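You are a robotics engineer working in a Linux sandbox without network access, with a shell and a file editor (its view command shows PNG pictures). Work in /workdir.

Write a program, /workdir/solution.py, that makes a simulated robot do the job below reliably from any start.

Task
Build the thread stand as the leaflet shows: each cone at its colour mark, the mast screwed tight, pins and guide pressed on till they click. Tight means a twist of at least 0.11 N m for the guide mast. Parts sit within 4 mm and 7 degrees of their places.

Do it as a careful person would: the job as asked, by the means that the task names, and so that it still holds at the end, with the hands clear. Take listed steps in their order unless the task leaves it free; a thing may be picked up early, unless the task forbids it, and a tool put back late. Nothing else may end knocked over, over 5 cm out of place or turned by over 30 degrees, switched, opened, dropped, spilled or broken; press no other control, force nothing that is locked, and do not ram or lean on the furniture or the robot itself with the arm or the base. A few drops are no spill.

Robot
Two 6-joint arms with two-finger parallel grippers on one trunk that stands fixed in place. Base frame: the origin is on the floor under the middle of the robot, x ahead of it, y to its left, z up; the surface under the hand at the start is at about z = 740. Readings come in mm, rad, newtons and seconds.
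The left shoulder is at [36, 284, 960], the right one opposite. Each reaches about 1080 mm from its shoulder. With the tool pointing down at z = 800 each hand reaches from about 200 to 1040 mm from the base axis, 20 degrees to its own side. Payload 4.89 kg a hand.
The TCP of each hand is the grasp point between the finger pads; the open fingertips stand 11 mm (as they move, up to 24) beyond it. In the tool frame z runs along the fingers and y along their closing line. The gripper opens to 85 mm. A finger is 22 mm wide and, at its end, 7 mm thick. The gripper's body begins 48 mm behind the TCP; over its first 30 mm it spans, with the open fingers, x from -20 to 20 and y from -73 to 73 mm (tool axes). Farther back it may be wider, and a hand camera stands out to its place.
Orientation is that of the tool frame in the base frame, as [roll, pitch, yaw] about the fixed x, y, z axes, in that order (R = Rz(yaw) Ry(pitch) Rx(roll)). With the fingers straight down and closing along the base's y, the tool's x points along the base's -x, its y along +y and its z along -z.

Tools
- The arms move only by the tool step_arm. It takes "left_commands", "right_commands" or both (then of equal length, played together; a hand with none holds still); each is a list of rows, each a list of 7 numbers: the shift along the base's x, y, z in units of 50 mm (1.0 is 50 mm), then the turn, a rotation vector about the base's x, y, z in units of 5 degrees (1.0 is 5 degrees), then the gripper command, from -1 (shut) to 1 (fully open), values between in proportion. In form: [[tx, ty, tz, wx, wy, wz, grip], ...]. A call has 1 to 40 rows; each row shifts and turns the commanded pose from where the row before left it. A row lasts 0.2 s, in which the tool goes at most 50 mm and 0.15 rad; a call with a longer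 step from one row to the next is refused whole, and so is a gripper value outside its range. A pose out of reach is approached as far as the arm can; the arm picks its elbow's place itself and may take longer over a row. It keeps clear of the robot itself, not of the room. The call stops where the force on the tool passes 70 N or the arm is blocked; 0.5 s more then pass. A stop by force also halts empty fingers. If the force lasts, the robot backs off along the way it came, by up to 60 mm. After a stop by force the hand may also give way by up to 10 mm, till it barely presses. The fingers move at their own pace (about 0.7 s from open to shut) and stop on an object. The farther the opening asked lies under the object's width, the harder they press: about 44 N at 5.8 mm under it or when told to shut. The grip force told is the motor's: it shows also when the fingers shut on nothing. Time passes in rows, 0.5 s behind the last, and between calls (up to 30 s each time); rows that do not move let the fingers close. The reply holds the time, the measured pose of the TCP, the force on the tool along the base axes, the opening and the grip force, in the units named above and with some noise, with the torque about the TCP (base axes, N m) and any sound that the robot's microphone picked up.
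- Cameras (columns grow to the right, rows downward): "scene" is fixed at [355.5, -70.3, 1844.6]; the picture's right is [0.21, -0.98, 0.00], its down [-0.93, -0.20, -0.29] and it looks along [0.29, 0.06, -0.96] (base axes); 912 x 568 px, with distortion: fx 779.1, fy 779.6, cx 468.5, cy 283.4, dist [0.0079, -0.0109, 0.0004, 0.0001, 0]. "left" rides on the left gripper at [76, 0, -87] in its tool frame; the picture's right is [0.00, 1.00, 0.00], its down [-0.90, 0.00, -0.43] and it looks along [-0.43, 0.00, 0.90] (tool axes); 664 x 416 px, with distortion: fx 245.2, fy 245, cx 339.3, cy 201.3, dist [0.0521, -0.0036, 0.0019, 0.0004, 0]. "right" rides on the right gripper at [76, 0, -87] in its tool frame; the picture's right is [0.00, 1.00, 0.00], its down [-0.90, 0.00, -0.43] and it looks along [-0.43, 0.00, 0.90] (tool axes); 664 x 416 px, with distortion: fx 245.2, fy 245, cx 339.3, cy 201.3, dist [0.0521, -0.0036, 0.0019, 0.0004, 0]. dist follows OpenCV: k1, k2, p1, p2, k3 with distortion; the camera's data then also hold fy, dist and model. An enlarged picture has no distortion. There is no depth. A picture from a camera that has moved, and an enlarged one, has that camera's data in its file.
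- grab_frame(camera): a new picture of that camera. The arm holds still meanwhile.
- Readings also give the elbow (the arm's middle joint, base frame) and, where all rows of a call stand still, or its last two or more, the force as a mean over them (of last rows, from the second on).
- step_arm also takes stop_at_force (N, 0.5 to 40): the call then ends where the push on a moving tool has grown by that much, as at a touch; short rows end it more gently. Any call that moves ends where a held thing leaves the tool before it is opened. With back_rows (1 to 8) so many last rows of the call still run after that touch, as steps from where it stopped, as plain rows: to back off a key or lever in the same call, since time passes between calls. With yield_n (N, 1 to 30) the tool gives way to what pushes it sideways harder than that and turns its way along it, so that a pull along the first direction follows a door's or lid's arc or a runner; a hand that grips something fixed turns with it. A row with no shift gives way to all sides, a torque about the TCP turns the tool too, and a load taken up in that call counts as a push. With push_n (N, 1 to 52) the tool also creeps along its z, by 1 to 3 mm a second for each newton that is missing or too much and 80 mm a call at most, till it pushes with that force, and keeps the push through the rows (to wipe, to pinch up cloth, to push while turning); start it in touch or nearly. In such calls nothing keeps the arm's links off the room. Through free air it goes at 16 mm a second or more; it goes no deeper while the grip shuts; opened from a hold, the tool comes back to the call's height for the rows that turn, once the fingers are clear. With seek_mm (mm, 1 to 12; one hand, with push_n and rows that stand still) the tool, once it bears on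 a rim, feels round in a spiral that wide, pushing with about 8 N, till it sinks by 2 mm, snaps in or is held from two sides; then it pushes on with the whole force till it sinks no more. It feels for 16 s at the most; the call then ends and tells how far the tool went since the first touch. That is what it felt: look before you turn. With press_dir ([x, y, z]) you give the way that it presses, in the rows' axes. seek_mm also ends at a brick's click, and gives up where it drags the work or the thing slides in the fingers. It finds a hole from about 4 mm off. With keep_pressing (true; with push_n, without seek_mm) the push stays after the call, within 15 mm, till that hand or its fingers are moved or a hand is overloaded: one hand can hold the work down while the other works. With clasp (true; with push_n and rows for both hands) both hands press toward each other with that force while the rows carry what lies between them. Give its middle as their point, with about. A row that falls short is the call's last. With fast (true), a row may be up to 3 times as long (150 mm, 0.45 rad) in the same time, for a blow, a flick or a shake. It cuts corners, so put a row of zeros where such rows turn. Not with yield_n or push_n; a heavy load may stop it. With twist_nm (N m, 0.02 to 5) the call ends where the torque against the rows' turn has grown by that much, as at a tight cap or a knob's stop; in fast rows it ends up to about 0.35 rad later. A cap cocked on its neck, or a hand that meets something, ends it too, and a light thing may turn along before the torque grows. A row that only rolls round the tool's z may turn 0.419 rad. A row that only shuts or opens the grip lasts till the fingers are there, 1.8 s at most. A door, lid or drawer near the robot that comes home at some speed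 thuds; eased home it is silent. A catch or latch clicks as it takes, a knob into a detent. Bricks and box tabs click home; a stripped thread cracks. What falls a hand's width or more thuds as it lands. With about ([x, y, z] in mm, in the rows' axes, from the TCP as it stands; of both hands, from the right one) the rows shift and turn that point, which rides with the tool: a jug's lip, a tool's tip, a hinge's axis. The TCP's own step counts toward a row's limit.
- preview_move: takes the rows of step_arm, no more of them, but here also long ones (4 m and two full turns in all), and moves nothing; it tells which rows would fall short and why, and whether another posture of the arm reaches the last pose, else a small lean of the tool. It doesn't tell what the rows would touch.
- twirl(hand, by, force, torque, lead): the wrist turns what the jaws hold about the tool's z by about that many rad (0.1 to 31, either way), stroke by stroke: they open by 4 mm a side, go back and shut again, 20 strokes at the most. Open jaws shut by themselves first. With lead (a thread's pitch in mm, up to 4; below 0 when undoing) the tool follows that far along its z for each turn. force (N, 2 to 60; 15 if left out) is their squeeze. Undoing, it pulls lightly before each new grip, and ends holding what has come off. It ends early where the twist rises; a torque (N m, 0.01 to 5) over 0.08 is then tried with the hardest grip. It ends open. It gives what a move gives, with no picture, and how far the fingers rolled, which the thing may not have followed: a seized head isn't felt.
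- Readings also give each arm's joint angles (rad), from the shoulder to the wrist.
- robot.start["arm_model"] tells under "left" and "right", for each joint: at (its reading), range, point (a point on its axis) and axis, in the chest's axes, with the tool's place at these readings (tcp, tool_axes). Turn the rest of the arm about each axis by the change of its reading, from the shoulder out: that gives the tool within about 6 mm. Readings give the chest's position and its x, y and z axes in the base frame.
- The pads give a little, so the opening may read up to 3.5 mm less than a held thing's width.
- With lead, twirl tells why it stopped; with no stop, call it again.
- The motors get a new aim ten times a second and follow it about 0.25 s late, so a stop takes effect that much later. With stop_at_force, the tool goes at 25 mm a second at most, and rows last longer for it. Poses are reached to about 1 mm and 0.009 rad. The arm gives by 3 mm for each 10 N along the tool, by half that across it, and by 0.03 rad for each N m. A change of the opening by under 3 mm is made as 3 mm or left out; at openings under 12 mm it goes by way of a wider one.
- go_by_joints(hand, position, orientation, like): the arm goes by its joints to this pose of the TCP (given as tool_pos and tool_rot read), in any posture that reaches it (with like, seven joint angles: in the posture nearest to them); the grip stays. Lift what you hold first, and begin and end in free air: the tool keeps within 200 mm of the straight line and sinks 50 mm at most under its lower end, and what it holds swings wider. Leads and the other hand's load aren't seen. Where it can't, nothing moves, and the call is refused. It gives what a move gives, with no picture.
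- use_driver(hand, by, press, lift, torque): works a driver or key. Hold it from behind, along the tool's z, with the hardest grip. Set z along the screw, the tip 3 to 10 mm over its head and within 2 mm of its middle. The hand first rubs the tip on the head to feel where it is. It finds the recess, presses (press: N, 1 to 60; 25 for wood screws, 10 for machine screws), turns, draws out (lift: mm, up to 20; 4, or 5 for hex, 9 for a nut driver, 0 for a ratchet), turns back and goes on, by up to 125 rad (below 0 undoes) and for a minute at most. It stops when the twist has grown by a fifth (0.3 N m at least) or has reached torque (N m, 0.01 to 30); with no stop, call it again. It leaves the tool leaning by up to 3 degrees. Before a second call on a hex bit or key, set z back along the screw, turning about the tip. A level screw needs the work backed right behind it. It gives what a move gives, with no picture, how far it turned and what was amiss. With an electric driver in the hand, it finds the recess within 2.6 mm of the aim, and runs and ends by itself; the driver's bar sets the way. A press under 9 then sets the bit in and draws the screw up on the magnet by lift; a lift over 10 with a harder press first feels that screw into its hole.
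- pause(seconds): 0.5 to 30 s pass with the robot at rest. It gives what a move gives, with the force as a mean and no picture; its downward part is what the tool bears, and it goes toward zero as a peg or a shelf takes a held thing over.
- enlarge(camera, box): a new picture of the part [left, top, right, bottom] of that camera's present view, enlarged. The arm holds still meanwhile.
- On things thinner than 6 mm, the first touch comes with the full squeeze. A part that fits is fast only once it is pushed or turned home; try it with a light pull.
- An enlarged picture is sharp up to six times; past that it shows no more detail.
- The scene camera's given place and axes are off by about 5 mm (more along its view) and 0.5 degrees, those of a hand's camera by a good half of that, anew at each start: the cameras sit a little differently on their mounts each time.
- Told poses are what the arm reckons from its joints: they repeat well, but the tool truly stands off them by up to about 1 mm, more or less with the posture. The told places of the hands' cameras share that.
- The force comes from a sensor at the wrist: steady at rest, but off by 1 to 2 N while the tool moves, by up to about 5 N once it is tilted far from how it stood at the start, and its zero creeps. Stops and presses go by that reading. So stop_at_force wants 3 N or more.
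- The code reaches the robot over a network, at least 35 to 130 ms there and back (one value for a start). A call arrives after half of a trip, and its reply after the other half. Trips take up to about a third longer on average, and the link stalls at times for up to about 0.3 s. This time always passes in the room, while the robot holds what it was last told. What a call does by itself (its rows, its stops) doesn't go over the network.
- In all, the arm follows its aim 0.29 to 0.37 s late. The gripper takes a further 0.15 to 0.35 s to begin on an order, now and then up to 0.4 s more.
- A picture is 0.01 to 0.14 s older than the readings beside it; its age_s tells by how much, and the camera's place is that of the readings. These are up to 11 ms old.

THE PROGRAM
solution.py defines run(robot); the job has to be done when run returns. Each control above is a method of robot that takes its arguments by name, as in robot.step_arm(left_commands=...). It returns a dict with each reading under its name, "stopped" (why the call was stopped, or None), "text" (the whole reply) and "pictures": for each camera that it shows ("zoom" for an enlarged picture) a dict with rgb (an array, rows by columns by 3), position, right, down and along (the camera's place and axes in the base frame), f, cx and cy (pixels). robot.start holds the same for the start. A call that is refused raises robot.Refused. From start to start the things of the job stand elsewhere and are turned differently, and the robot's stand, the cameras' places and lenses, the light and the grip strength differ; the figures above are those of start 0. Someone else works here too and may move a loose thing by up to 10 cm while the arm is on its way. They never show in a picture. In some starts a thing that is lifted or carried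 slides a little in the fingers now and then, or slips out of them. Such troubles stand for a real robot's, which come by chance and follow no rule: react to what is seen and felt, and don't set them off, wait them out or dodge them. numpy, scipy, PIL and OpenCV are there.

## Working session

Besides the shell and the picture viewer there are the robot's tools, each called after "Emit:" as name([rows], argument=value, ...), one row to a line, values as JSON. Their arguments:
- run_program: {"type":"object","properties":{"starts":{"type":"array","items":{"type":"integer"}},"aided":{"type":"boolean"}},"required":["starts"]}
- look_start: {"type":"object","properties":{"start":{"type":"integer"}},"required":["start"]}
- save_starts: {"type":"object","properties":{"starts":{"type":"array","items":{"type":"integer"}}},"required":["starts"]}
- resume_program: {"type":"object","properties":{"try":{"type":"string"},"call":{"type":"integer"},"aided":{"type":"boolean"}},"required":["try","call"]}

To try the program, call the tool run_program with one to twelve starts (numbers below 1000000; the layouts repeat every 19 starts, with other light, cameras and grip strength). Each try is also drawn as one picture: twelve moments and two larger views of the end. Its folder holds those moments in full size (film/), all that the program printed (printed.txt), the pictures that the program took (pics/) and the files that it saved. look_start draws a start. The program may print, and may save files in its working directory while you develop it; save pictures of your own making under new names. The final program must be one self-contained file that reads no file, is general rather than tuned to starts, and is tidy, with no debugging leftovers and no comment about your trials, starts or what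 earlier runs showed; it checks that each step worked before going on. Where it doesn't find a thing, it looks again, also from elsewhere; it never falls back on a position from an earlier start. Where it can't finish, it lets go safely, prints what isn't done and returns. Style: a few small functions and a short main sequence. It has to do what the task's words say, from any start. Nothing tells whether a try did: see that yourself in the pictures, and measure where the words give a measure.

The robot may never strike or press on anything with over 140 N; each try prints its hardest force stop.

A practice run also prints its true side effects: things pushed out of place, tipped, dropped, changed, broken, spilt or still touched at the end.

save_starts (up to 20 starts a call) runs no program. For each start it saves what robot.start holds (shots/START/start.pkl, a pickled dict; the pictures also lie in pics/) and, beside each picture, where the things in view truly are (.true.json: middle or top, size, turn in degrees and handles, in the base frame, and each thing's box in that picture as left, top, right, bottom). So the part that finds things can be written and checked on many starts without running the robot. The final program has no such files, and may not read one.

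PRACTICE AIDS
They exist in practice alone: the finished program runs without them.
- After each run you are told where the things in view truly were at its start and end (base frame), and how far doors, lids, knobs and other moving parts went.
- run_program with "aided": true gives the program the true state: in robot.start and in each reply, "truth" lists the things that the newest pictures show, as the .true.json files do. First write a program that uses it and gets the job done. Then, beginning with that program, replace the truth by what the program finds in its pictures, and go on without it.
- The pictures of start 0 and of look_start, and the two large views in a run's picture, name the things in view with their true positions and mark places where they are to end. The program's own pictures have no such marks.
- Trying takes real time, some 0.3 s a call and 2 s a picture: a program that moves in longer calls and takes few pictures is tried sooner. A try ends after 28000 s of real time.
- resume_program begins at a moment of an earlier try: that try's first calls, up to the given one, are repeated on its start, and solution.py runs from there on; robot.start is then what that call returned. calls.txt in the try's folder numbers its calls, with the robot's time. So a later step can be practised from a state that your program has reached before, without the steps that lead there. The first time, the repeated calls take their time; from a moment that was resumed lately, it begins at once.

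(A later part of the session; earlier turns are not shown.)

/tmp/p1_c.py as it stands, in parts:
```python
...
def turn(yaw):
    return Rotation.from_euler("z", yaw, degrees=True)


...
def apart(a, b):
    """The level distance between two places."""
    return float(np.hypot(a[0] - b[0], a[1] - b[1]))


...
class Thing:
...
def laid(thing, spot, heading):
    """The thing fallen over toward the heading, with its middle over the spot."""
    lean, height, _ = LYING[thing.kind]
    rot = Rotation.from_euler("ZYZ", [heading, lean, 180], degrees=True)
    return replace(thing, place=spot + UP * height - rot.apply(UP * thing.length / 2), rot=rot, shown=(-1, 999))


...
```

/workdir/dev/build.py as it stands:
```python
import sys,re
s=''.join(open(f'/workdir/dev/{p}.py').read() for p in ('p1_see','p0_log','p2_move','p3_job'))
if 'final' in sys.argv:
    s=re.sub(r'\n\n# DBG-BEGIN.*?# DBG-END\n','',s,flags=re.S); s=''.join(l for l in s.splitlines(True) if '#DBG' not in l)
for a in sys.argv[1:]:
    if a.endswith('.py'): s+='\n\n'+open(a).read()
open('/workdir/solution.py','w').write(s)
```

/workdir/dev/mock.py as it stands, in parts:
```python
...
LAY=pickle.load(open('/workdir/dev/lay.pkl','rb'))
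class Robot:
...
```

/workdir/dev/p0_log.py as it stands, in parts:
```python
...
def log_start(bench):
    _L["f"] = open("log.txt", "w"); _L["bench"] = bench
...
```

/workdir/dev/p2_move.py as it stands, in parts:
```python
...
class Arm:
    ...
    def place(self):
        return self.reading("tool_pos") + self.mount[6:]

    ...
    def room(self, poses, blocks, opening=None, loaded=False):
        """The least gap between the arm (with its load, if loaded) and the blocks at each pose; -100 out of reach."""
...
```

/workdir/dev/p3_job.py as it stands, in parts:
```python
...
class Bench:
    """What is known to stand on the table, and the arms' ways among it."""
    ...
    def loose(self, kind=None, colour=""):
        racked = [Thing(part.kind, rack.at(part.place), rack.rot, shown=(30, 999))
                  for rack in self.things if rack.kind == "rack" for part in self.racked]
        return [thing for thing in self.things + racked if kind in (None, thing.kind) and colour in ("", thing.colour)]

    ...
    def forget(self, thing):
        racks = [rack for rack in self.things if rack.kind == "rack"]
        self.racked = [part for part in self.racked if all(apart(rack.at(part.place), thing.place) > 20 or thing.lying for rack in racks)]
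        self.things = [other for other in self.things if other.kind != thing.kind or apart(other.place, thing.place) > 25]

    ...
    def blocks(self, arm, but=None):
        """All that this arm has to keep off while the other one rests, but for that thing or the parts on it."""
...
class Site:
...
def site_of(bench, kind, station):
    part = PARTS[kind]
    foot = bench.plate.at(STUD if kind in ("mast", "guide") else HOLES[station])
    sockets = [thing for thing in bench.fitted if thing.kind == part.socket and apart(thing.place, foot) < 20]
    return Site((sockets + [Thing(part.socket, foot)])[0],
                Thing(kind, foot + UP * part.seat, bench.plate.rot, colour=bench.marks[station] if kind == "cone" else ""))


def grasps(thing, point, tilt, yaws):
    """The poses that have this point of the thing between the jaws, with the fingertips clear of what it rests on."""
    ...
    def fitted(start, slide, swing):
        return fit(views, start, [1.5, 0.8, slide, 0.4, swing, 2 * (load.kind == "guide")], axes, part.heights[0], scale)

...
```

```bash
cd /workdir/dev && python3 build.py final && cd .. && python3 -m py_compile solution.py && wc -l solution.py && grep -n "log\b\|log(\|log_\|DBG\|_L\b\|drop_hook\|truth\|open(" solution.py; awk 'length>130' solution.py | wc -l; python3 -m pyflakes solution.py 2>&1 | head; cp solution.py /tmp/final_026.py; cat dev/x4.py; cat dev/p0_log.py
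```

```text
1531 solution.py
301:        return np.log(cv2.GaussianBlur(np.float32(self.picture["rgb"]), (0, 0), 0.8) + 8)
311:        glare = (light > np.log(255)) & (green > 0.04)
7
python3.13: No module named pyflakes
_run = run
def run(robot):
    seed = int(abs(robot.start["left_tool_pos"][0]) * 10)
    rg = np.random.default_rng(seed)
    kinds, drops = [(["pin", "mast"], ["pin", "mast"]), (["pin", "dish", "pad"], ["dish", "pad"]), (["pin", "holder", "cone"], ["holder", "cone"]),
                    (["pin", "mast", "guide"], ["pin", "mast", "guide"]), (["pin", "holder", "cone"], ["cone"])][seed % 5]
    STEPS[:] = [s for s in STEPS if s[0] in kinds]
    if "holder" in kinds: PARTS["holder"].seat = 0; PARTS["cone"].seat = 0.5
    _L["drop"] = [(k, rg.uniform(0.1, 0.98), i) for k in drops for i in range(COUNTS[k]) if rg.random() < .8]
    print([d[0] for d in _L["drop"]])
    _run(robot)


# DBG-BEGIN
import time as _time
np.set_printoptions(suppress=True, precision=1, linewidth=200, floatmode="fixed")
_L = {"f": None, "bench": None, "notes": []}
def _fmt(a):
    import re
    return re.sub(r"np\.float\d\d|array|, dtype=\w+", "", " ".join(str(x) for x in a)).replace("  ", " ").replace("[ ", "[")
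def log_start(bench):
    _L["f"] = open("log.txt", "w"); _L["bench"] = bench
def log(*a):
    t = max(arm.reply["time_s"] for arm in _L["bench"].arms) if _L["bench"] else 0
    line = f"{t:6.1f} " + _fmt(a)
    if _L["f"]: _L["f"].write(line + "\n"); _L["f"].flush()
    else: print(line)
    if isinstance(a[0], str) and a[0] == "TROUBLE": _L["notes"].append(line)
def log_reply(arm, steps, options):
    r = arm.reply
    if r.get("heard") or (r["stopped"] and "stop_at_force" not in options):
        log("   reply", arm.side, r.get("heard"), r["stopped"], arm.pose, arm.reading("ft_force"), arm.reading("opening"), arm.reading("grip_force"))
_NAMES = {"pin": "spool pin", "dish": "spool dish", "pad": "felt pad", "holder": "cone holder", "cone": "thread cone", "mast": "guide mast", "guide": "thread guide"}
def log_truth(reply, thing):
    import os
    c = [t for t in reply.get("truth") or [] if _NAMES.get(thing.kind, "?") in t["name"]]
    if c:
        mid = thing.middle
        t = min(c, key=lambda t: np.linalg.norm(t["centre"] - mid))
        log("   truth", thing.kind, t["centre"] - mid + _L["bench"].arms[0].mount[6:], "tilt", t["tilt"], "yaw", t["yaw"])
def log_fit(views, thing, fitted, scale):
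    import pickle
    if thing.kind == "mark" or "fy" in views[0].picture: return
    _L["n"] = n = _L.get("n", 0) + 1
    _L.setdefault("fits", []).append(dict(n=n, t=max(arm.reply["time_s"] for arm in _L["bench"].arms), scale=scale,
        views=[(v.picture["position"], v.picture["f"], v.picture["cx"], v.picture["cy"], v.place, v.axes, v.tool_place, v.tool_rot.as_quat(), v.opening) for v in views],
        things=[(t.kind, t.place.copy(), t.rot.as_quat(), t.score, t.shown) for t in (thing, fitted)]))
    pickle.dump(_L["fits"], open("fits.pkl", "wb"))
def drop_hook(arm, rows, options):
    """practice only: opens the jaws part way along a carry"""
    d = _L.get("drop")
    while d and sum(t.kind == d[0][0] for t in _L["bench"].fitted) >= COUNTS[d[0][0]]: d.pop(0)
    if not d or not arm.held or options or len(rows) < 3 or np.abs(np.array(rows)[:, :2]).sum() < 1.0 or arm.held.kind != d[0][0]: return None
    if sum(t.kind == d[0][0] for t in _L["bench"].fitted) < d[0][2] or arm.load.lying or arm.pose[4] > 33: return None
    k = max(1, min(len(rows) - 1, int(len(rows) * d.pop(0)[1])))
    g = (PARTS[arm.held.kind].width + 14) / 42.5 - 1
    rows = [r[:6] + [r[6] if i < k - 1 else g] for i, r in enumerate(rows[:k + 3])]
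    arm.reply = arm.robot.step_arm(**{arm.side + "_commands": np.array(rows).tolist()})
    log("DROPPED", arm.held.kind, arm.load.place, arm.reply.get("heard"))
    arm.reply["stopped"] = "left the tool"
    return True
def log_end():
    log("END cpu", round(_time.process_time()))
    print("\n".join(_L["notes"][:8]))
# DBG-END
```

Emit:
run_program(starts=[260,261,262])

```text
start 260: the program ran to its end; ended at 767 s after 417 calls; force stops 0; side effects: none; picture: runs/029_start260/film.png
truly, at the start (base frame, mm): spool dish middle [724.0, 75.0, 745.0], turned -81.0 degrees; felt pad middle [524.0, 5.0, 744.0], turned 8.0 degrees; cone holder middle [571.0, -138.0, 760.0], turned 35.0 degrees; yellow thread cone middle [694.0, -561.0, 795.0], turned 104.0 degrees; spool dish middle [729.0, 182.0, 745.0], turned 160.0 degrees; felt pad middle [615.0, 220.0, 744.0], turned 94.0 degrees; cone holder middle [807.0, -472.0, 760.0], turned -170.0 degrees; red thread cone middle [791.0, -588.0, 795.0], turned -100.0 degrees; spool dish middle [618.0, 117.0, 745.0], turned 153.0 degrees; felt pad middle [642.0, 328.0, 744.0], turned -174.0 degrees; cone holder middle [833.0, -408.0, 760.0], turned 91.0 degrees; blue thread cone middle [672.0, -358.0, 795.0], turned -131.0 degrees; spool pin middle [834.0, 221.0, 798.0], turned -81.0 degrees; spool pin middle [842.0, 174.0, 798.0], turned -81.0 degrees; spool pin middle [850.0, 126.0, 798.0], turned -81.0 degrees; guide mast middle [859.0, 73.0, 841.0], turned -81.0 degrees
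truly, at the end (base frame, mm): spool dish middle [705.0, -39.0, 766.0], turned -99.0 degrees; felt pad middle [706.0, -40.0, 769.0], turned 22.0 degrees; yellow thread cone middle [705.0, -39.0, 828.0], turned 104.0 degrees; spool dish middle [706.0, -230.0, 766.0], turned 148.0 degrees; felt pad middle [706.0, -135.0, 769.0], turned 97.0 degrees; red thread cone middle [705.0, -134.0, 828.0], turned -145.0 degrees; spool dish middle [706.0, -136.0, 766.0], turned 139.0 degrees; felt pad middle [705.0, -230.0, 769.0], turned 140.0 degrees; blue thread cone middle [705.0, -230.0, 828.0], turned 172.0 degrees; spool pin middle [705.0, -40.0, 800.0], turned -21.0 degrees; spool pin middle [705.0, -135.0, 800.0], turned -21.0 degrees; guide mast middle [777.0, -135.0, 856.0], turned -78.0 degrees; thread guide middle [743.0, -136.0, 946.0], turned -89.0 degrees

start 261: the program ran to its end; ended at 741 s after 388 calls; force stops 0; side effects: none; picture: runs/029_start261/film.png
truly, at the start (base frame, mm): spool dish middle [649.0, 142.0, 745.0], turned -11.0 degrees; felt pad middle [779.0, 437.0, 744.0], turned -125.0 degrees; cone holder middle [587.0, -105.0, 760.0], turned -130.0 degrees; yellow thread cone middle [827.0, -428.0, 795.0], turned 175.0 degrees; spool dish middle [575.0, 311.0, 745.0], turned 23.0 degrees; felt pad middle [669.0, 312.0, 744.0], turned 109.0 degrees; cone holder middle [830.0, -599.0, 760.0], turned -53.0 degrees; red thread cone middle [920.0, -491.0, 795.0], turned -67.0 degrees; spool dish middle [551.0, 143.0, 745.0], turned 35.0 degrees; felt pad middle [557.0, 22.0, 744.0], turned -107.0 degrees; cone holder middle [727.0, -401.0, 760.0], turned -68.0 degrees; blue thread cone middle [814.0, -285.0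, 795.0], turned 152.0 degrees; spool pin middle [852.0, 275.0, 798.0], turned -110.0 degrees; spool pin middle [836.0, 229.0, 798.0], turned -110.0 degrees; spool pin middle [820.0, 184.0, 798.0], turned -110.0 degrees; guide mast middle [801.0, 134.0, 841.0], turned -110.0 degrees
truly, at the end (base frame, mm): spool dish middle [705.0, 10.0, 766.0], turned -42.0 degrees; felt pad middle [706.0, -180.0, 769.0], turned -117.0 degrees; cone holder middle [704.0, 10.0, 793.0], turned -129.0 degrees; yellow thread cone middle [704.0, 10.0, 828.0], turned 175.0 degrees; spool dish middle [705.0, -180.0, 766.0], turned 55.0 degrees; felt pad middle [705.0, -85.0, 769.0], turned 113.0 degrees; cone holder middle [705.0, -179.0, 793.0], turned 7.0 degrees; red thread cone middle [705.0, -84.0, 828.0], turned -116.0 degrees; spool dish middle [705.0, -85.0, 766.0], turned 32.0 degrees; felt pad middle [704.0, 10.0, 769.0], turned -115.0 degrees; cone holder middle [705.0, -84.0, 793.0], turned -67.0 degrees; blue thread cone middle [706.0, -180.0, 828.0], turned 137.0 degrees; spool pin middle [704.0, 10.0, 800.0], turned -18.0 degrees; spool pin middle [705.0, -85.0, 799.0], turned -19.0 degrees; guide mast middle [777.0, -85.0, 856.0], turned -110.0 degrees; thread guide middle [743.0, -85.0, 946.0], turned -90.0 degrees

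start 262: the program ran to its end; ended at 711 s after 382 calls; force stops 0; side effects: none; picture: runs/029_start262/film.png
truly, at the start (base frame, mm): spool dish middle [591.0, -116.0, 745.0], turned -13.0 degrees; felt pad middle [605.0, 357.0, 744.0], turned -168.0 degrees; cone holder middle [840.0, 36.0, 760.0], turned 70.0 degrees; yellow thread cone middle [916.0, -321.0, 795.0], turned -147.0 degrees; spool dish middle [857.0, 126.0, 745.0], turned -97.0 degrees; felt pad middle [675.0, 261.0, 744.0], turned 130.0 degrees; cone holder middle [677.0, -307.0, 760.0], turned -4.0 degrees; red thread cone middle [793.0, -251.0, 795.0], turned 101.0 degrees; spool dish middle [680.0, 459.0, 745.0], turned 95.0 degrees; felt pad middle [585.0, 463.0, 744.0], turned -109.0 degrees; cone holder middle [702.0, -377.0, 760.0], turned 106.0 degrees; blue thread cone middle [860.0, -143.0, 795.0], turned -118.0 degrees; spool pin middle [774.0, 367.0, 798.0], turned -66.0 degrees; spool pin middle [793.0, 323.0, 798.0], turned -66.0 degrees; spool pin middle [813.0, 279.0, 798.0], turned -66.0 degrees; guide mast middle [835.0, 230.0, 841.0], turned -66.0 degrees
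truly, at the end (base frame, mm): spool dish middle [705.0, 110.0, 766.0], turned -8.0 degrees; felt pad middle [705.0, 15.0, 769.0], turned -161.0 degrees; cone holder middle [705.0, 110.0, 793.0], turned 68.0 degrees; yellow thread cone middle [705.0, 110.0, 828.0], turned -147.0 degrees; spool dish middle [705.0, 14.0, 766.0], turned -145.0 degrees; felt pad middle [705.0, 110.0, 769.0], turned 127.0 degrees; cone holder middle [706.0, 14.0, 793.0], turned 23.0 degrees; red thread cone middle [704.0, 15.0, 828.0], turned 56.0 degrees; spool dish middle [705.0, -79.0, 766.0], turned 82.0 degrees; felt pad middle [706.0, -80.0, 769.0], turned -113.0 degrees; cone holder middle [704.0, -80.0, 793.0], turned 106.0 degrees; blue thread cone middle [705.0, -80.0, 828.0], turned -134.0 degrees; spool pin middle [706.0, 110.0, 800.0], turned -21.0 degrees; spool pin middle [705.0, 15.0, 799.0], turned -21.0 degrees; guide mast middle [777.0, 15.0, 856.0], turned -66.0 degrees; thread guide middle [743.0, 15.0, 946.0], turned -90.0 degrees
```

View /workdir/runs/029_start260/film.png

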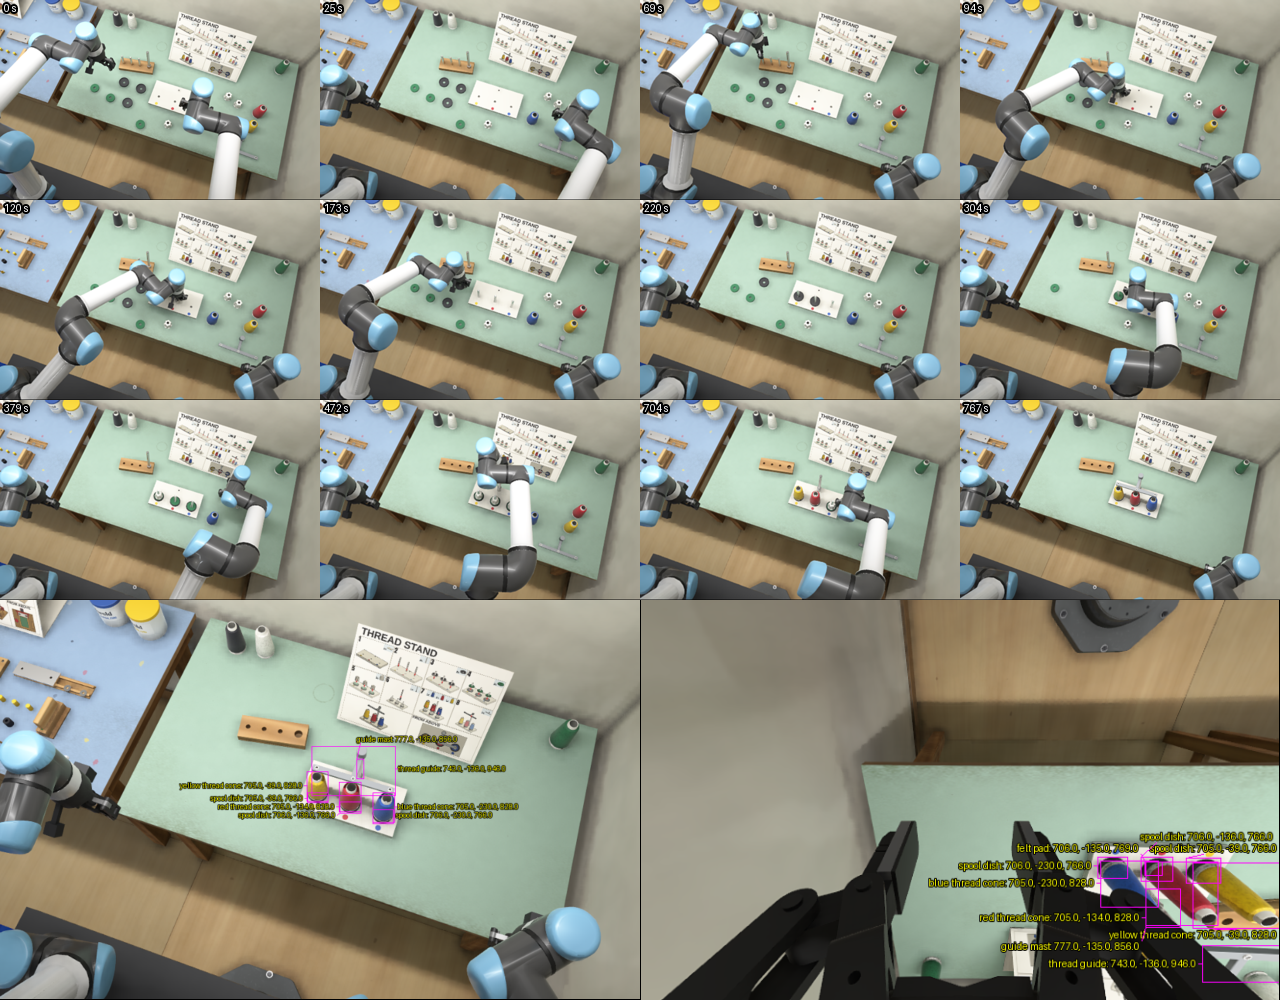

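```bash
cd /workdir; cat runs/029_start26*/printed.txt; grep -n "stray\|postures\|seen\|TROUBLE\|DROPPED\|truth\|grasp" runs/028_start321/log.txt | tail -50 | cut -c1-220
```

```text
156: 246.4 grasp pin left [781.1 187.5 763.7 77.1 -55.0  0.0] 18
157: 256.4   truth pin [-1.4 2.6 14.3] tilt 74 yaw -23.0
158: 256.4   postures [0.55, 0.59]
159: 256.4   truth pin [2.0 9.3 14.3] tilt 74 yaw -23.0
160: 256.4   postures [0.58, 0.54]
161: 256.4 seen [787.8 219.0 746.0] [21.5 95.9 0.0] 178.7 0.58
162: 256.4 grasp pin left [777.7 179.2 764.9 75.8  0.0  0.0] -9
163: 261.9   truth pin [1.7 8.7 14.3] tilt 74 yaw -23.0
164: 261.9   postures [0.57, 0.5]
165: 261.9   truth pin [-2.2 -6.1 14.3] tilt 74 yaw -23.0
166: 261.9   postures [0.53, 0.46]
167: 261.9 seen [792.3 234.2 746.0] [4.4 15.2 0.0] -0.6 0.53
168: 261.9 TROUBLE the next pin is not to be found
170: 269.5 grasp pin left [775.7 171.5 766.9 -104.8 -35.0  0.0] 13
171: 275.1   truth pin [-2.2 -6.7 14.3] tilt 74 yaw -23.0
172: 275.1   postures [0.55, 0.61]
173: 275.1   truth pin [-1.4 2.3 14.3] tilt 74 yaw -23.0
174: 275.1   postures [0.58, 0.55]
175: 275.1 seen [766.2 123.1 746.0] [-26.1 -111.0  0.0] -178.0 0.58
176: 275.1 grasp pin left [780.6 186.4 766.9 77.1 -35.0  0.0] 14
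177: 283.7   truth pin [-1.2 2.4 14.3] tilt 74 yaw -23.0
178: 283.7   postures [0.58, 0.6]
179: 283.7   truth pin [-1.8 2.7 14.3] tilt 74 yaw -23.0
180: 283.7   postures [0.66, 0.55]
181: 283.7 seen [790.2 225.4 746.0] [24.1 102.3  0.0] 178.1 0.66
182: 283.7 grasp pin left [779.8 185.7 764.9 75.3  0.0  0.0] 3
183: 287.6   truth pin [-0.3 2.2 14.3] tilt 74 yaw -23.0
184: 287.6   postures [0.59, 0.51]
185: 287.6   truth pin [-1.7 -5.4 14.3] tilt 74 yaw -23.0
186: 287.6   postures [0.55, 0.46]
187: 287.6 seen [791.8 233.1 746.0] [1.6 7.7 0.0] -0.2 0.55
188: 287.6 grasp pin right [775.1 170.4 766.9 -104.9 -35.0  0.0] 9
189: 297.4   truth pin [-1.6 -5.6 14.3] tilt 74 yaw -23.0
190: 297.4   postures [0.54, 0.61]
191: 297.4   truth pin [-3.1 2.9 14.3] tilt 74 yaw -23.0
192: 297.4   postures [0.59, 0.54]
193: 297.4 seen [768.3 122.3 746.0] [-23.5 -110.8  0.0] -177.4 0.59
194: 297.4 grasp pin left [782.2 186.4 765.7 77.7 -45.0  0.0] 13
195: 308.9   truth pin [-2.8 3.1 14.3] tilt 74 yaw -23.0
196: 308.9   postures [0.56, 0.59]
197: 308.9   truth pin [0.5 6.8 14.3] tilt 74 yaw -23.0
198: 308.9   postures [0.59, 0.55]
199: 308.9 seen [790.5 221.3 746.0] [22.3 99.0 0.0] 176.6 0.59
200: 308.9 grasp pin left [779.1 180.5 767.0 74.4 16.0  0.0] -3
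201: 314.4   truth pin [0.3 6.0 14.3] tilt 74 yaw -23.0
202: 314.4   postures [0.45, 0.47]
203: 314.4   truth pin [-4.9 -13.9 14.3] tilt 74 yaw -23.0
204: 314.4   postures [0.43, 0.53]
205: 314.4 seen [793.1 238.6 746.0] [2.6 17.3 0.0] 1.8 0.53
206: 314.4 TROUBLE the next pin is not to be found
```

```bash
cd /workdir; grep -n "stray\|TROUBLE\|DROPPED\|truth\|grasp\|drag\|seen" runs/028_start323/log.txt | awk -F: '$1>0' | sed -n '/DROPPED mast/,$p' | head -40 | cut -c1-200; echo; grep -n "stray\|TROUBLE\|DROPPED\|truth\|grasp\|drag\|seen" runs/028_start326/log.txt | tail -32 | cut -c1-200; cat dev/ends.py; cat dev/x3.py
```

```text
252: 577.4 DROPPED mast [739.2 -79.4 791.8] None
253: 577.4 TROUBLE the mast is not in the jaws
256: 582.8   truth mast [112.6 24.9 -73.2] tilt 70 yaw -88.0
258: 585.3   truth mast [112.6 24.9 -73.2] tilt 70 yaw -88.0
260: 585.3 TROUBLE the mast is not at its place
262: 595.9   truth mast [77.6 21.4 -51.4] tilt 70 yaw -88.0
264: 595.9 stray mast [763.2 -75.2 835.0] 0.69 -> False [769.1 -58.7 835.0] 0 0.22 [85.7]
265: 595.9   truth mast [111.6 -82.6 -72.4] tilt 70 yaw -88.0
267: 595.9 stray mast [729.2 28.8 856.0] 0.31 -> False [737.6 30.4 856.0] 0 0.09 [61.3]
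268: 595.9   truth mast [5.1 -3.3 34.6] tilt 70 yaw -88.0
270: 595.9 stray mast [835.8 -50.5 749.0] 0.52 -> True [844.6 -45.1 749.0] -177 0.55 [0.0]
271: 595.9   truth mast [85.1 -1.8 34.6] tilt 70 yaw -88.0
273: 595.9 stray mast [755.8 -52.0 749.0] 0.34 -> True [777.3 -47.7 749.0] -179 0.4 [18.6]
274: 600.3   truth mast [260.2 96.9 -51.4] tilt 70 yaw -88.0
276: 600.3 stray mast [580.7 -150.7 835.0] 0.69 -> False [578.6 -146.5 835.0] 0 0.1 [54.0]
277: 600.3   truth mast [259.6 -48.1 -51.4] tilt 70 yaw -88.0
279: 600.3 stray mast [581.2 -5.8 835.0] 0.69 -> False [585.7 -15.4 835.0] 0 0.08 [47.5]
280: 600.3   truth mast [161.1 23.9 -72.4] tilt 70 yaw -88.0
282: 600.3 stray mast [679.8 -77.8 856.0] 0.47 -> False [665.2 -81.7 856.0] 0 0.13 [-12.7]
283: 600.3   truth mast [208.4 -12.1 -72.4] tilt 70 yaw -88.0
285: 600.3 stray mast [632.5 -41.8 856.0] 0.31 -> False [629.0 -43.3 856.0] 0 0.12 [23.1]
286: 600.3   truth mast [0.6 -5.6 34.6] tilt 70 yaw -88.0
288: 600.3 stray mast [840.2 -48.2 749.0] 0.44 -> True [855.8 -47.8 749.0] 3 0.55 [0.0]
289: 600.3   truth mast [71.6 -2.6 34.6] tilt 70 yaw -88.0
291: 600.3 stray mast [769.2 -51.2 749.0] 0.32 -> True [796.2 -50.5 749.0] 3 0.32 [22.1]
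292: 600.3   truth mast [119.1 25.4 13.6] tilt 70 yaw -88.0
294: 600.3 stray mast [721.8 -79.2 770.0] 0.58 -> True [726.1 -75.5 770.0] -159 0.21 [-0.3]
295: 600.3   truth mast [210.6 25.4 13.6] tilt 70 yaw -88.0
297: 600.3 stray mast [630.2 -79.2 770.0] 0.43 -> True [626.7 -103.2 770.0] -89 0.16 [8.1]
298: 608.4   truth mast [98.6 -287.6 -51.4] tilt 70 yaw -88.0
300: 608.4 stray mast [742.2 233.8 835.0] 0.5 -> False [736.6 235.3 835.0] 0 0.08 [205.0]
301: 608.4   truth mast [218.6 -149.6 -51.4] tilt 70 yaw -88.0
303: 608.4 stray mast [622.2 95.8 835.0] 0.31 -> False [623.6 94.5 835.0] 0 0.11 [56.0]
304: 608.4   truth mast [-0.8 27.4 34.6] tilt 70 yaw -88.0
306: 608.4 stray mast [841.7 -81.2 749.0] 0.31 -> True [848.2 -80.3 749.0] 165 0.58 [0.0]
307: 608.4   truth mast [74.6 9.4 34.6] tilt 70 yaw -88.0
309: 608.4 stray mast [766.2 -63.2 749.0] 0.31 -> True [774.9 -55.4 749.0] 166 0.34 [29.3]
310: 608.4   truth mast [156.6  1.4 13.6] tilt 70 yaw -88.0
312: 608.4 stray mast [684.2 -55.2 770.0] 0.46 -> True [697.5 -49.2 770.0] -168 0.21 [-0.3]
313: 608.4   truth mast [155.1 -52.6 13.6] tilt 70 yaw -88.0

210: 228.1   truth pin [63.5 -1.2 7.9] tilt 1 yaw -13.0
212: 228.1 stray pin [593.0 159.5 792.5] 0.62 -> False [594.2 157.9 792.5] 0 0.17 [56.2]
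213: 228.1   truth pin [-78.0 -6.7 -13.1] tilt 1 yaw -150.0
215: 228.1 stray pin [734.5 70.0 813.5] 0.38 -> False [730.9 65.2 813.5] 0 0.14 [67.9]
216: 228.1   truth pin [22.5  4.3 -13.1] tilt 1 yaw -13.0
218: 228.1 stray pin [634.0 154.0 813.5] 0.38 -> False [650.5 151.8 813.5] 0 0.44 [3.3]
219: 228.1   truth pin [-124.9 -10.4  54.4] tilt 1 yaw -150.0
221: 228.1 stray pin [781.3 73.7 746.0] 0.62 -> True [751.9 67.7 746.0] -177 0.26 [42.5]
222: 228.1   truth pin [231.5 38.4 54.4] tilt 1 yaw -13.0
224: 228.1 stray pin [425.0 119.9 746.0] 0.47 -> True [423.4 116.5 746.0] 90 0.32 [227.1]
225: 234.1   truth pin [-95.5 61.3  7.9] tilt 1 yaw -150.0
227: 234.1 stray pin [752.0  2.0 792.5] 0.94 -> False [746.7  2.7 792.5] 0 0.31 [85.6]
228: 234.1   truth pin [-73.8 -97.0 -45.1] tilt 90 yaw -107.0
230: 234.1 stray pin [763.2 322.2 792.5] 0.94 -> False [746.8 322.8 792.5] 0 0.24 [165.2]
231: 234.1   truth pin [-85.5 29.3 -13.1] tilt 1 yaw -150.0
233: 234.1 stray pin [742.0 34.0 813.5] 0.31 -> False [746.8 30.1 813.5] 0 0.29 [90.0]
234: 234.1   truth pin [39.9 -52.7  1.4] tilt 90 yaw -107.0
236: 234.1 stray pin [649.6 278.0 746.0] 0.67 -> True [666.5 252.5 746.0] -69 0.21 [50.8]
237: 234.1   truth pin [-1.0 -1.7 1.4] tilt 90 yaw -107.0
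239: 234.1 stray pin [690.5 227.0 746.0] 0.46 -> True [690.8 229.0 746.0] 170 0.55 [68.9]
241: 234.1 grasp pin left [662.5 244.2 764.9 -10.0  0.0  0.0] -18
242: 240.0   truth pin [-1.3 -3.7 1.4] tilt 90 yaw -107.0
244: 240.0   truth pin [-3.3 -1.0 1.4] tilt 90 yaw -107.0
246: 240.0 seen [641.8 241.1 746.0] [-100.7  21.3  0.0] 173.7 0.57
247: 240.0 grasp pin right [704.7 222.7 765.7 -16.3 -45.0  0.0] -184
248: 240.0 TROUBLE no arm can get at the pin
250: 247.4 grasp pin left [705.3 222.6 763.7 -16.3 -55.0  0.0] -185
251: 247.4 TROUBLE no arm can get at the pin
253: 249.7 grasp pin left [704.7 222.7 765.7 -16.3 -45.0  0.0] -182
254: 249.7 TROUBLE no arm can get at the pin
256: 252.0 grasp pin left [704.7 222.7 765.7 -16.3 -45.0  0.0] -184
257: 252.0 TROUBLE no arm can get at the pin
"""python3 dev/ends.py RUN start:x,y ... -> view/m.png: crops of the last film frame round a base-frame point"""
from PIL import Image, ImageDraw
import glob,sys,json,numpy as np
T=[]
for a in sys.argv[2:]:
    s,p=a.split(':'); p=np.array([float(v) for v in p.split(',')]+[770.])[:3]
    d=f'/workdir/runs/{sys.argv[1]}_start{s}'; im=Image.open(sorted(glob.glob(d+'/film/*'))[-1])
    js=sorted(glob.glob(d+'/pics/*scene.json'))
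    c=json.load(open(js[0] if js else '/workdir/start0/pics/000_scene.json'))
    q=p-np.array(c['position']); z=q@c['along']; k=640/912
    u,v=(c['cx']+c['f']*(q@c['right'])/z)*k,(c['cy']+c['f']*(q@c['down'])/z)*k
    t=im.crop((int(u-60),int(v-50),int(u+60),int(v+50))).resize((360,300),Image.LANCZOS); ImageDraw.Draw(t).text((4,4),s,fill='yellow'); T.append(t)
M=Image.new('RGB',(360*min(4,len(T)),300*((len(T)+3)//4)))
for i,t in enumerate(T): M.paste(t,(360*(i%4),300*(i//4)))
M.save('/workdir/view/m.png')
_run = run
def run(robot):
    rg = np.random.default_rng(int(abs(robot.start["left_tool_pos"][0]) * 10))
    odds = dict(pin=.6, dish=.35, pad=.3, holder=.6, mast=.6, cone=.7, guide=.5)
    _L["drop"] = [(k, rg.uniform(0.2, 0.95), int(rg.integers(COUNTS[k]))) for k, p in odds.items() if rg.random() < p]
    if rg.random() < .35: _L["press"] = 10
    print([d[0] for d in _L["drop"]], _L.get("press"))
    _run(robot)
```

```bash
cd /workdir; cat dev/mock.py; cat dev/t22.py
```

```text
import sys,pickle,numpy as np,copy,time; sys.path.insert(0,'/workdir'); sys.path.insert(0,'/workdir/dev')
import solution as S, data
from scipy.spatial.transform import Rotation as Rot
LAY=pickle.load(open('/workdir/dev/lay.pkl','rb'))
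class Robot:
    class Refused(Exception): pass
    def __init__(s,n):
        s.start=pickle.load(open(f'/workdir/shots/{n}/start.pkl','rb')); s.r={k:v for k,v in s.start.items() if k!='pictures'}; s.r['stopped']=None; s.yaw={'left':0,'right':0}; s.calls=0
    def step_arm(s,**k):
        s.calls+=1
        for h,sg in (('left',1),('right',-1)):
            rows=k.get(h+'_commands')
            if not rows: continue
            assert len(rows)<=40
            p=np.array(s.r[h+'_tool_pos']); R=Rot.from_euler('xyz',s.r[h+'_tool_rot'])
            for r in rows:
                r=np.array(r); assert np.linalg.norm(r[:3])<=1 and np.linalg.norm(r[3:6])*5<=8.59 and abs(r[6])<=1,r
                p=p+r[:3]*50; R=Rot.from_rotvec(r[3:6]*5,degrees=True)*R; s.yaw[h]+=r[5]*5
                s.r['time_s']+=max(.2,np.linalg.norm(r[:3])*2*('stop_at_force' in k))
            s.r['time_s']+=.6
            s.r={**s.r,h+'_tool_pos':p,h+'_tool_rot':R.as_euler('xyz'),h+'_joint angles':[0]*6+[np.radians(s.yaw[h])*sg],'stopped':None}
        return s.r
    def twirl(s,**k): return {**s.r,'stopped':'twist'}
def go(n):
    def notice(b,v):
        if not getattr(b,'once',0): b.once=1; b.things=[S.Thing(k,p,S.turn(y),1,c) for k,p,y,c in LAY[n]]
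    S.Bench.notice=notice; S.Arm.look=lambda s:1; S.sight=lambda a,s:s.home; S.Arm.zoom=lambda s,*a,**k:1
    S.find=lambda *a:[S.Thing('plate',np.array([*data.MID[n],740.]))]
    S.fit=lambda v,t,*a:S.Thing(t.kind,t.place.copy(),t.rot,1.,t.colour); S.check_hold=lambda a:None; S.is_fast=lambda a:True; S.press=lambda a,f:True
    def cal(v,p): S.log('calibviews',len(v)); return np.zeros(9),0
    S.calibrate=cal; S.colour_at=lambda v,P:['yellow','red','blue'][int(round(1-(P[0][1]-data.MID[n][1])/95))]
    r=Robot(n); t=time.process_time(); S.run(r); L=open('log.txt').read().split('\n')
    print(n,'sim',round(r.r['time_s']),'calls',r.calls,'cpu',round(time.process_time()-t),[l.split()[-1] for l in L if 'calibv' in l],' '.join(f"{l.split()[2][:3]}{l.split()[3][0].upper()}{l.split('[')[1].split()[4].split('.')[0]}:{l.split()[-1]}" for l in L if ' grasp' in l))
    print('   ',[l[7:] for l in L if ' way [' in l and int(l.split()[-1])<6 or ' mast ' in l and 'grasp' not in l and 'CONF' not in l])
for n in map(int,sys.argv[1:]): go(n)
import sys; args=sys.argv[1:]; sys.argv=sys.argv[:1]
from mock import *
from multiprocessing import Pool
import os,collections
def trial(seed):
    os.makedirs(f'/tmp/mk{os.getpid()}',exist_ok=True); os.chdir(f'/tmp/mk{os.getpid()}')
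    rg=np.random.default_rng(seed); n=int(rg.choice([n for n in LAY if n!=10])); KS=args[1].split(','); kind=KS[seed%len(KS)]
    S.Bench.notice=lambda b,v:None; S.Arm.look=lambda s:1; S.sight=lambda a,s:s.home; S.Arm.zoom=lambda s,*a,**k:1
    S.fit=lambda v,t,*a:S.replace(t,place=t.place.copy(),score=1.); S.check_hold=lambda a:None; S.is_fast=lambda a:True; S.press=lambda a,f:True
    S.inspect=lambda a,t:S.replace(t,score=1.)
    S.Bench.follow_plate=lambda b,t:None; S.Bench.search=lambda b,k,y:b.things.append(S.Thing(k,np.r_[b.last_seen[:2],740.],S.turn(b.fy)))
    r=Robot(n); b=S.Bench(r); S.log_start(b); b.plate=S.Thing('plate',np.array([*data.MID[n],740.])); b.mapped=True; b.fy=rg.uniform(-180,180); b.marks=['yellow','red','blue']
    b.things=[S.Thing(k,p,S.turn(y),1,c) for k,p,y,c in LAY[n]]
    i=S.STEPS.index((kind,1))
    for k,st in S.STEPS[:i+1]:
        site=S.site_of(b,k,st); t=b.loose(k,site.home.colour)[0]; b.forget(t)
        if (k,st)!=(kind,1): b.fitted.append(site.home)
    for _ in range(999):
        p=b.plate.at([rg.normal(20,110),rg.normal(0,170),0]); p[2]=761 if S.on_plate(b.plate,p,0) else 740
        t=S.laid(S.Thing(kind,p,colour=site.home.colour),p,rg.uniform(-180,180))
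        c=t.at(S.grid([0],[0],np.linspace(t.radius*.7,t.length-t.radius*.7,9))); c=t.at(S.grid([-71],np.linspace(-100,100,7),[0]).tolist()+[[0,0,0],[-35,0,0]]) if kind=='guide' else c; c[:,2]=p[2]+12
        if abs(p[0]-b.plate.place[0])<200 and S.clearance(c[None],np.full(9,min(9.9,t.radius)),b.blocks(b.arms[0],t if 0 else None)[:] if p[2]==740 else [x for x in b.blocks(b.arms[0]) if x[6]!=761])[0]>max(0,t.radius-10): break
    b.things.append(t); res='ok'
    try: S.install(b,site)
    except S.Trouble as e: res=str(e)
    L=open('log.txt').read().split('\n')
    return kind,res,tuple(l.split('[')[1].split()[4].split('.')[0] for l in L if ' grasp' in l),n,(p-b.plate.place).round().tolist(),round(t.yaw),[l[15:] for l in L if 'TROUBLE' in l][:1],seed
if len(args)>2:
    trial(int(args[2])); print(open('log.txt').read()[-1500:]); sys.exit()
R=Pool(2).map(trial,range(int(args[0])))
print(collections.Counter((r[0],r[1],len(r[2])) for r in R))
for r in [r for r in R if r[1]!='ok' or len(r[2])>3 or r[6]][:25]: print(r[0],r[1][:20],r[2][:4],*r[3:])
```

```bash
cd /workdir; python3 dev/ends.py 028 321:780,180 323:840,-50 326:690,229 322:600,0 327:600,0 328:600,0 329:655,0 324:600,0; ls runs/028_start326/pics | tail -12
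```

```text
251_zoom.json
251_zoom.png
252_zoom.json
252_zoom.png
254_left.json
254_left.png
255_zoom.json
255_zoom.png
256_zoom.json
256_zoom.png
257_zoom.json
257_zoom.png
```

View /workdir/view/m.png

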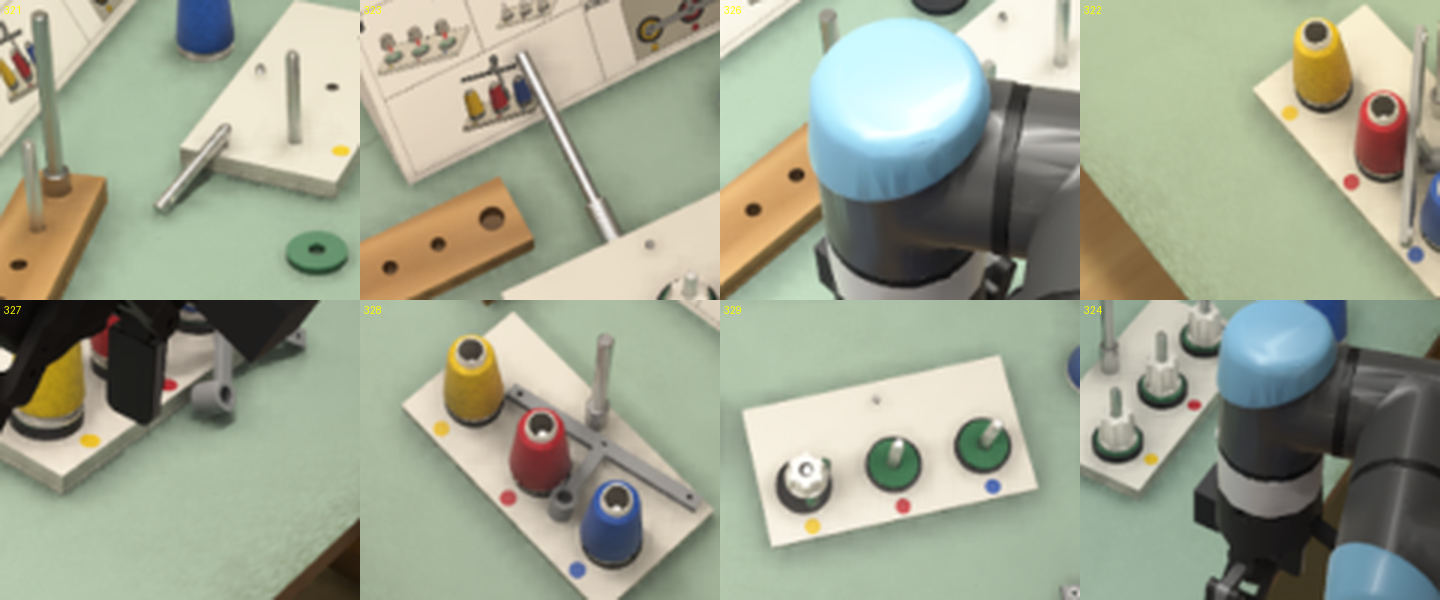

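```bash
cd /workdir; ls runs/028_start326/film; tail -5 runs/028_start326/log.txt | cut -c1-200; grep survey runs/028_start326/log.txt | cut -c1-400; cd dev; python3 build.py; cat > t46.py <<'E'
import sys; args=sys.argv[1:]; sys.argv=sys.argv[:1]
from mock import *
n=326%19
r=Robot(n); b=S.Bench(r); S.log_start(b); b.plate=S.Thing('plate',np.array([*data.MID[n],740.])); b.mapped=True; b.marks=['yellow','red','blue']
b.things=[S.Thing(k,p,S.turn(y),1,c) for k,p,y,c in LAY[n]]
print([(t.kind,t.place.round().tolist(),round(t.yaw)) for t in b.things if t.kind in('rack','leaflet')])
for st in (0,1):
    site=S.site_of(b,'pin',st); b.forget(b.loose('pin')[0]); b.fitted.append(site.home)
b.forget(b.loose('pin')[0])
site=S.site_of(b,'pin',2)
t=S.laid(S.Thing('pin',np.zeros(3)),np.array([692,226,740.]),-16.3); b.things.append(t)
print([(x.kind,x.place.round().tolist()) for x in b.loose() if S.apart(x.place,t.middle)<200])
for arm in b.arms:
  bl=b.blocks(arm,t)
  for op in (36,24):
    for tilt in (-45,-30,-15,0,15,30,45):
      row=[]
      for flip in (0,180):
        for off in (-.35,-.2,0,.2,.35):
          p=S.grasps(t,[0,0,52+off*105],tilt,[t.yaw+flip]); row.append(round(arm.room(p,bl,op)[0]))
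      print(arm.side,op,tilt,row)
E
python3 t46.py
```

```text
00_0s.png
01_22s.png
02_40s.png
03_59s.png
04_80s.png
05_96s.png
06_108s.png
07_128s.png
08_156s.png
09_187s.png
10_219s.png
11_257s.png
 249.7 TROUBLE no arm can get at the pin
 252.0 plate [(([0.5, 0.5, 0.0]), 0.94), (([0.5, 0.6, 0.0]), 0.96), (([0.4, 0.5, 0.0]), 0.96)]
 252.0 grasp pin left [704.7 222.7 765.7 -16.3 -45.0  0.0] -184
 252.0 TROUBLE no arm can get at the pin
 256.5 END cpu 62
  27.9 survey [] [('r', 736, 332), ('d', 751, 540), ('h', 832, -63), ('l', 888, 68), ('d', 507, 257), ('p', 646, 297), ('p', 585, 427), ('p', 499, 21), ('g', 533, -190), ('h', 646, -435), ('cr', 824, -247), ('cb', 729, -170), ('d', 799, 63), ('h', 781, -396), ('cy', 824, -162)]
[('rack', [735.0, 331.0, 740.0], -91), ('leaflet', [886.0, 64.0, 740.0], -1)]
[('rack', [735.0, 331.0, 740.0]), ('pad', [646.0, 301.0, 740.0]), ('dish', [505.0, 262.0, 740.0]), ('dish', [804.0, 70.0, 740.0]), ('pin', [642.0, 241.0, 746.0]), ('mast', [734.0, 256.0, 746.0])]
left 36 -45 [-11, -15, -15, -18, -18, 0, -4, -15, -18, -16]
left 36 -30 [-7, -11, -15, -18, -18, 1, -4, -16, -100, -100]
left 36 -15 [-2, -7, -11, -18, -18, -100, -100, -100, -100, -100]
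left 36 0 [2, -2, -11, -18, -18, -100, -100, -100, -100, -100]
left 36 15 [1, -3, -14, -18, -18, -100, -100, -100, -100, -100]
left 36 30 [1, -4, -16, -18, -17, -100, -100, -100, -100, -100]
left 36 45 [0, -4, -15, -18, -16, -100, -100, -100, -100, -100]
left 24 -45 [-11, -9, -11, -17, -15, 6, 1, -15, -15, -13]
left 24 -30 [-7, -11, -9, -16, -15, 6, 2, -15, -100, -100]
left 24 -15 [-2, -7, -10, -15, -14, -100, -100, -100, -100, -100]
left 24 0 [8, 3, -9, -17, -13, -100, -100, -100, -100, -100]
left 24 15 [7, 3, -12, -17, -13, -100, -100, -100, -100, -100]
left 24 30 [6, 2, -15, -16, -13, -100, -100, -100, -100, -100]
left 24 45 [6, 1, -15, -15, -13, -100, -100, -100, -100, -100]
right 36 -45 [-100, -100, -100, -100, -100, 0, -4, -15, -18, -16]
right 36 -30 [-100, -100, -100, -100, -100, 1, -4, -16, -18, -17]
right 36 -15 [-100, -100, -100, -100, -100, 1, -3, -14, -18, -18]
right 36 0 [2, -2, -11, -18, -100, 2, -2, -11, -18, -100]
right 36 15 [1, -3, -14, -18, -18, -100, -100, -100, -100, -100]
right 36 30 [1, -4, -16, -18, -17, -100, -100, -100, -100, -100]
right 36 45 [0, -4, -15, -18, -16, -100, -100, -100, -100, -100]
right 24 -45 [-100, -100, -100, -100, -100, 6, 1, -15, -15, -13]
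right 24 -30 [-100, -100, -100, -100, -100, 6, 2, -15, -16, -13]
right 24 -15 [-100, -100, -100, -100, -100, 7, 3, -12, -17, -13]
right 24 0 [8, 3, -9, -17, -100, 8, 3, -9, -17, -100]
right 24 15 [7, 3, -12, -17, -13, -100, -100, -100, -100, -100]
right 24 30 [6, 2, -15, -16, -13, -100, -100, -100, -100, -100]
right 24 45 [6, 1, -15, -15, -13, -100, -100, -100, -100, -100]
```

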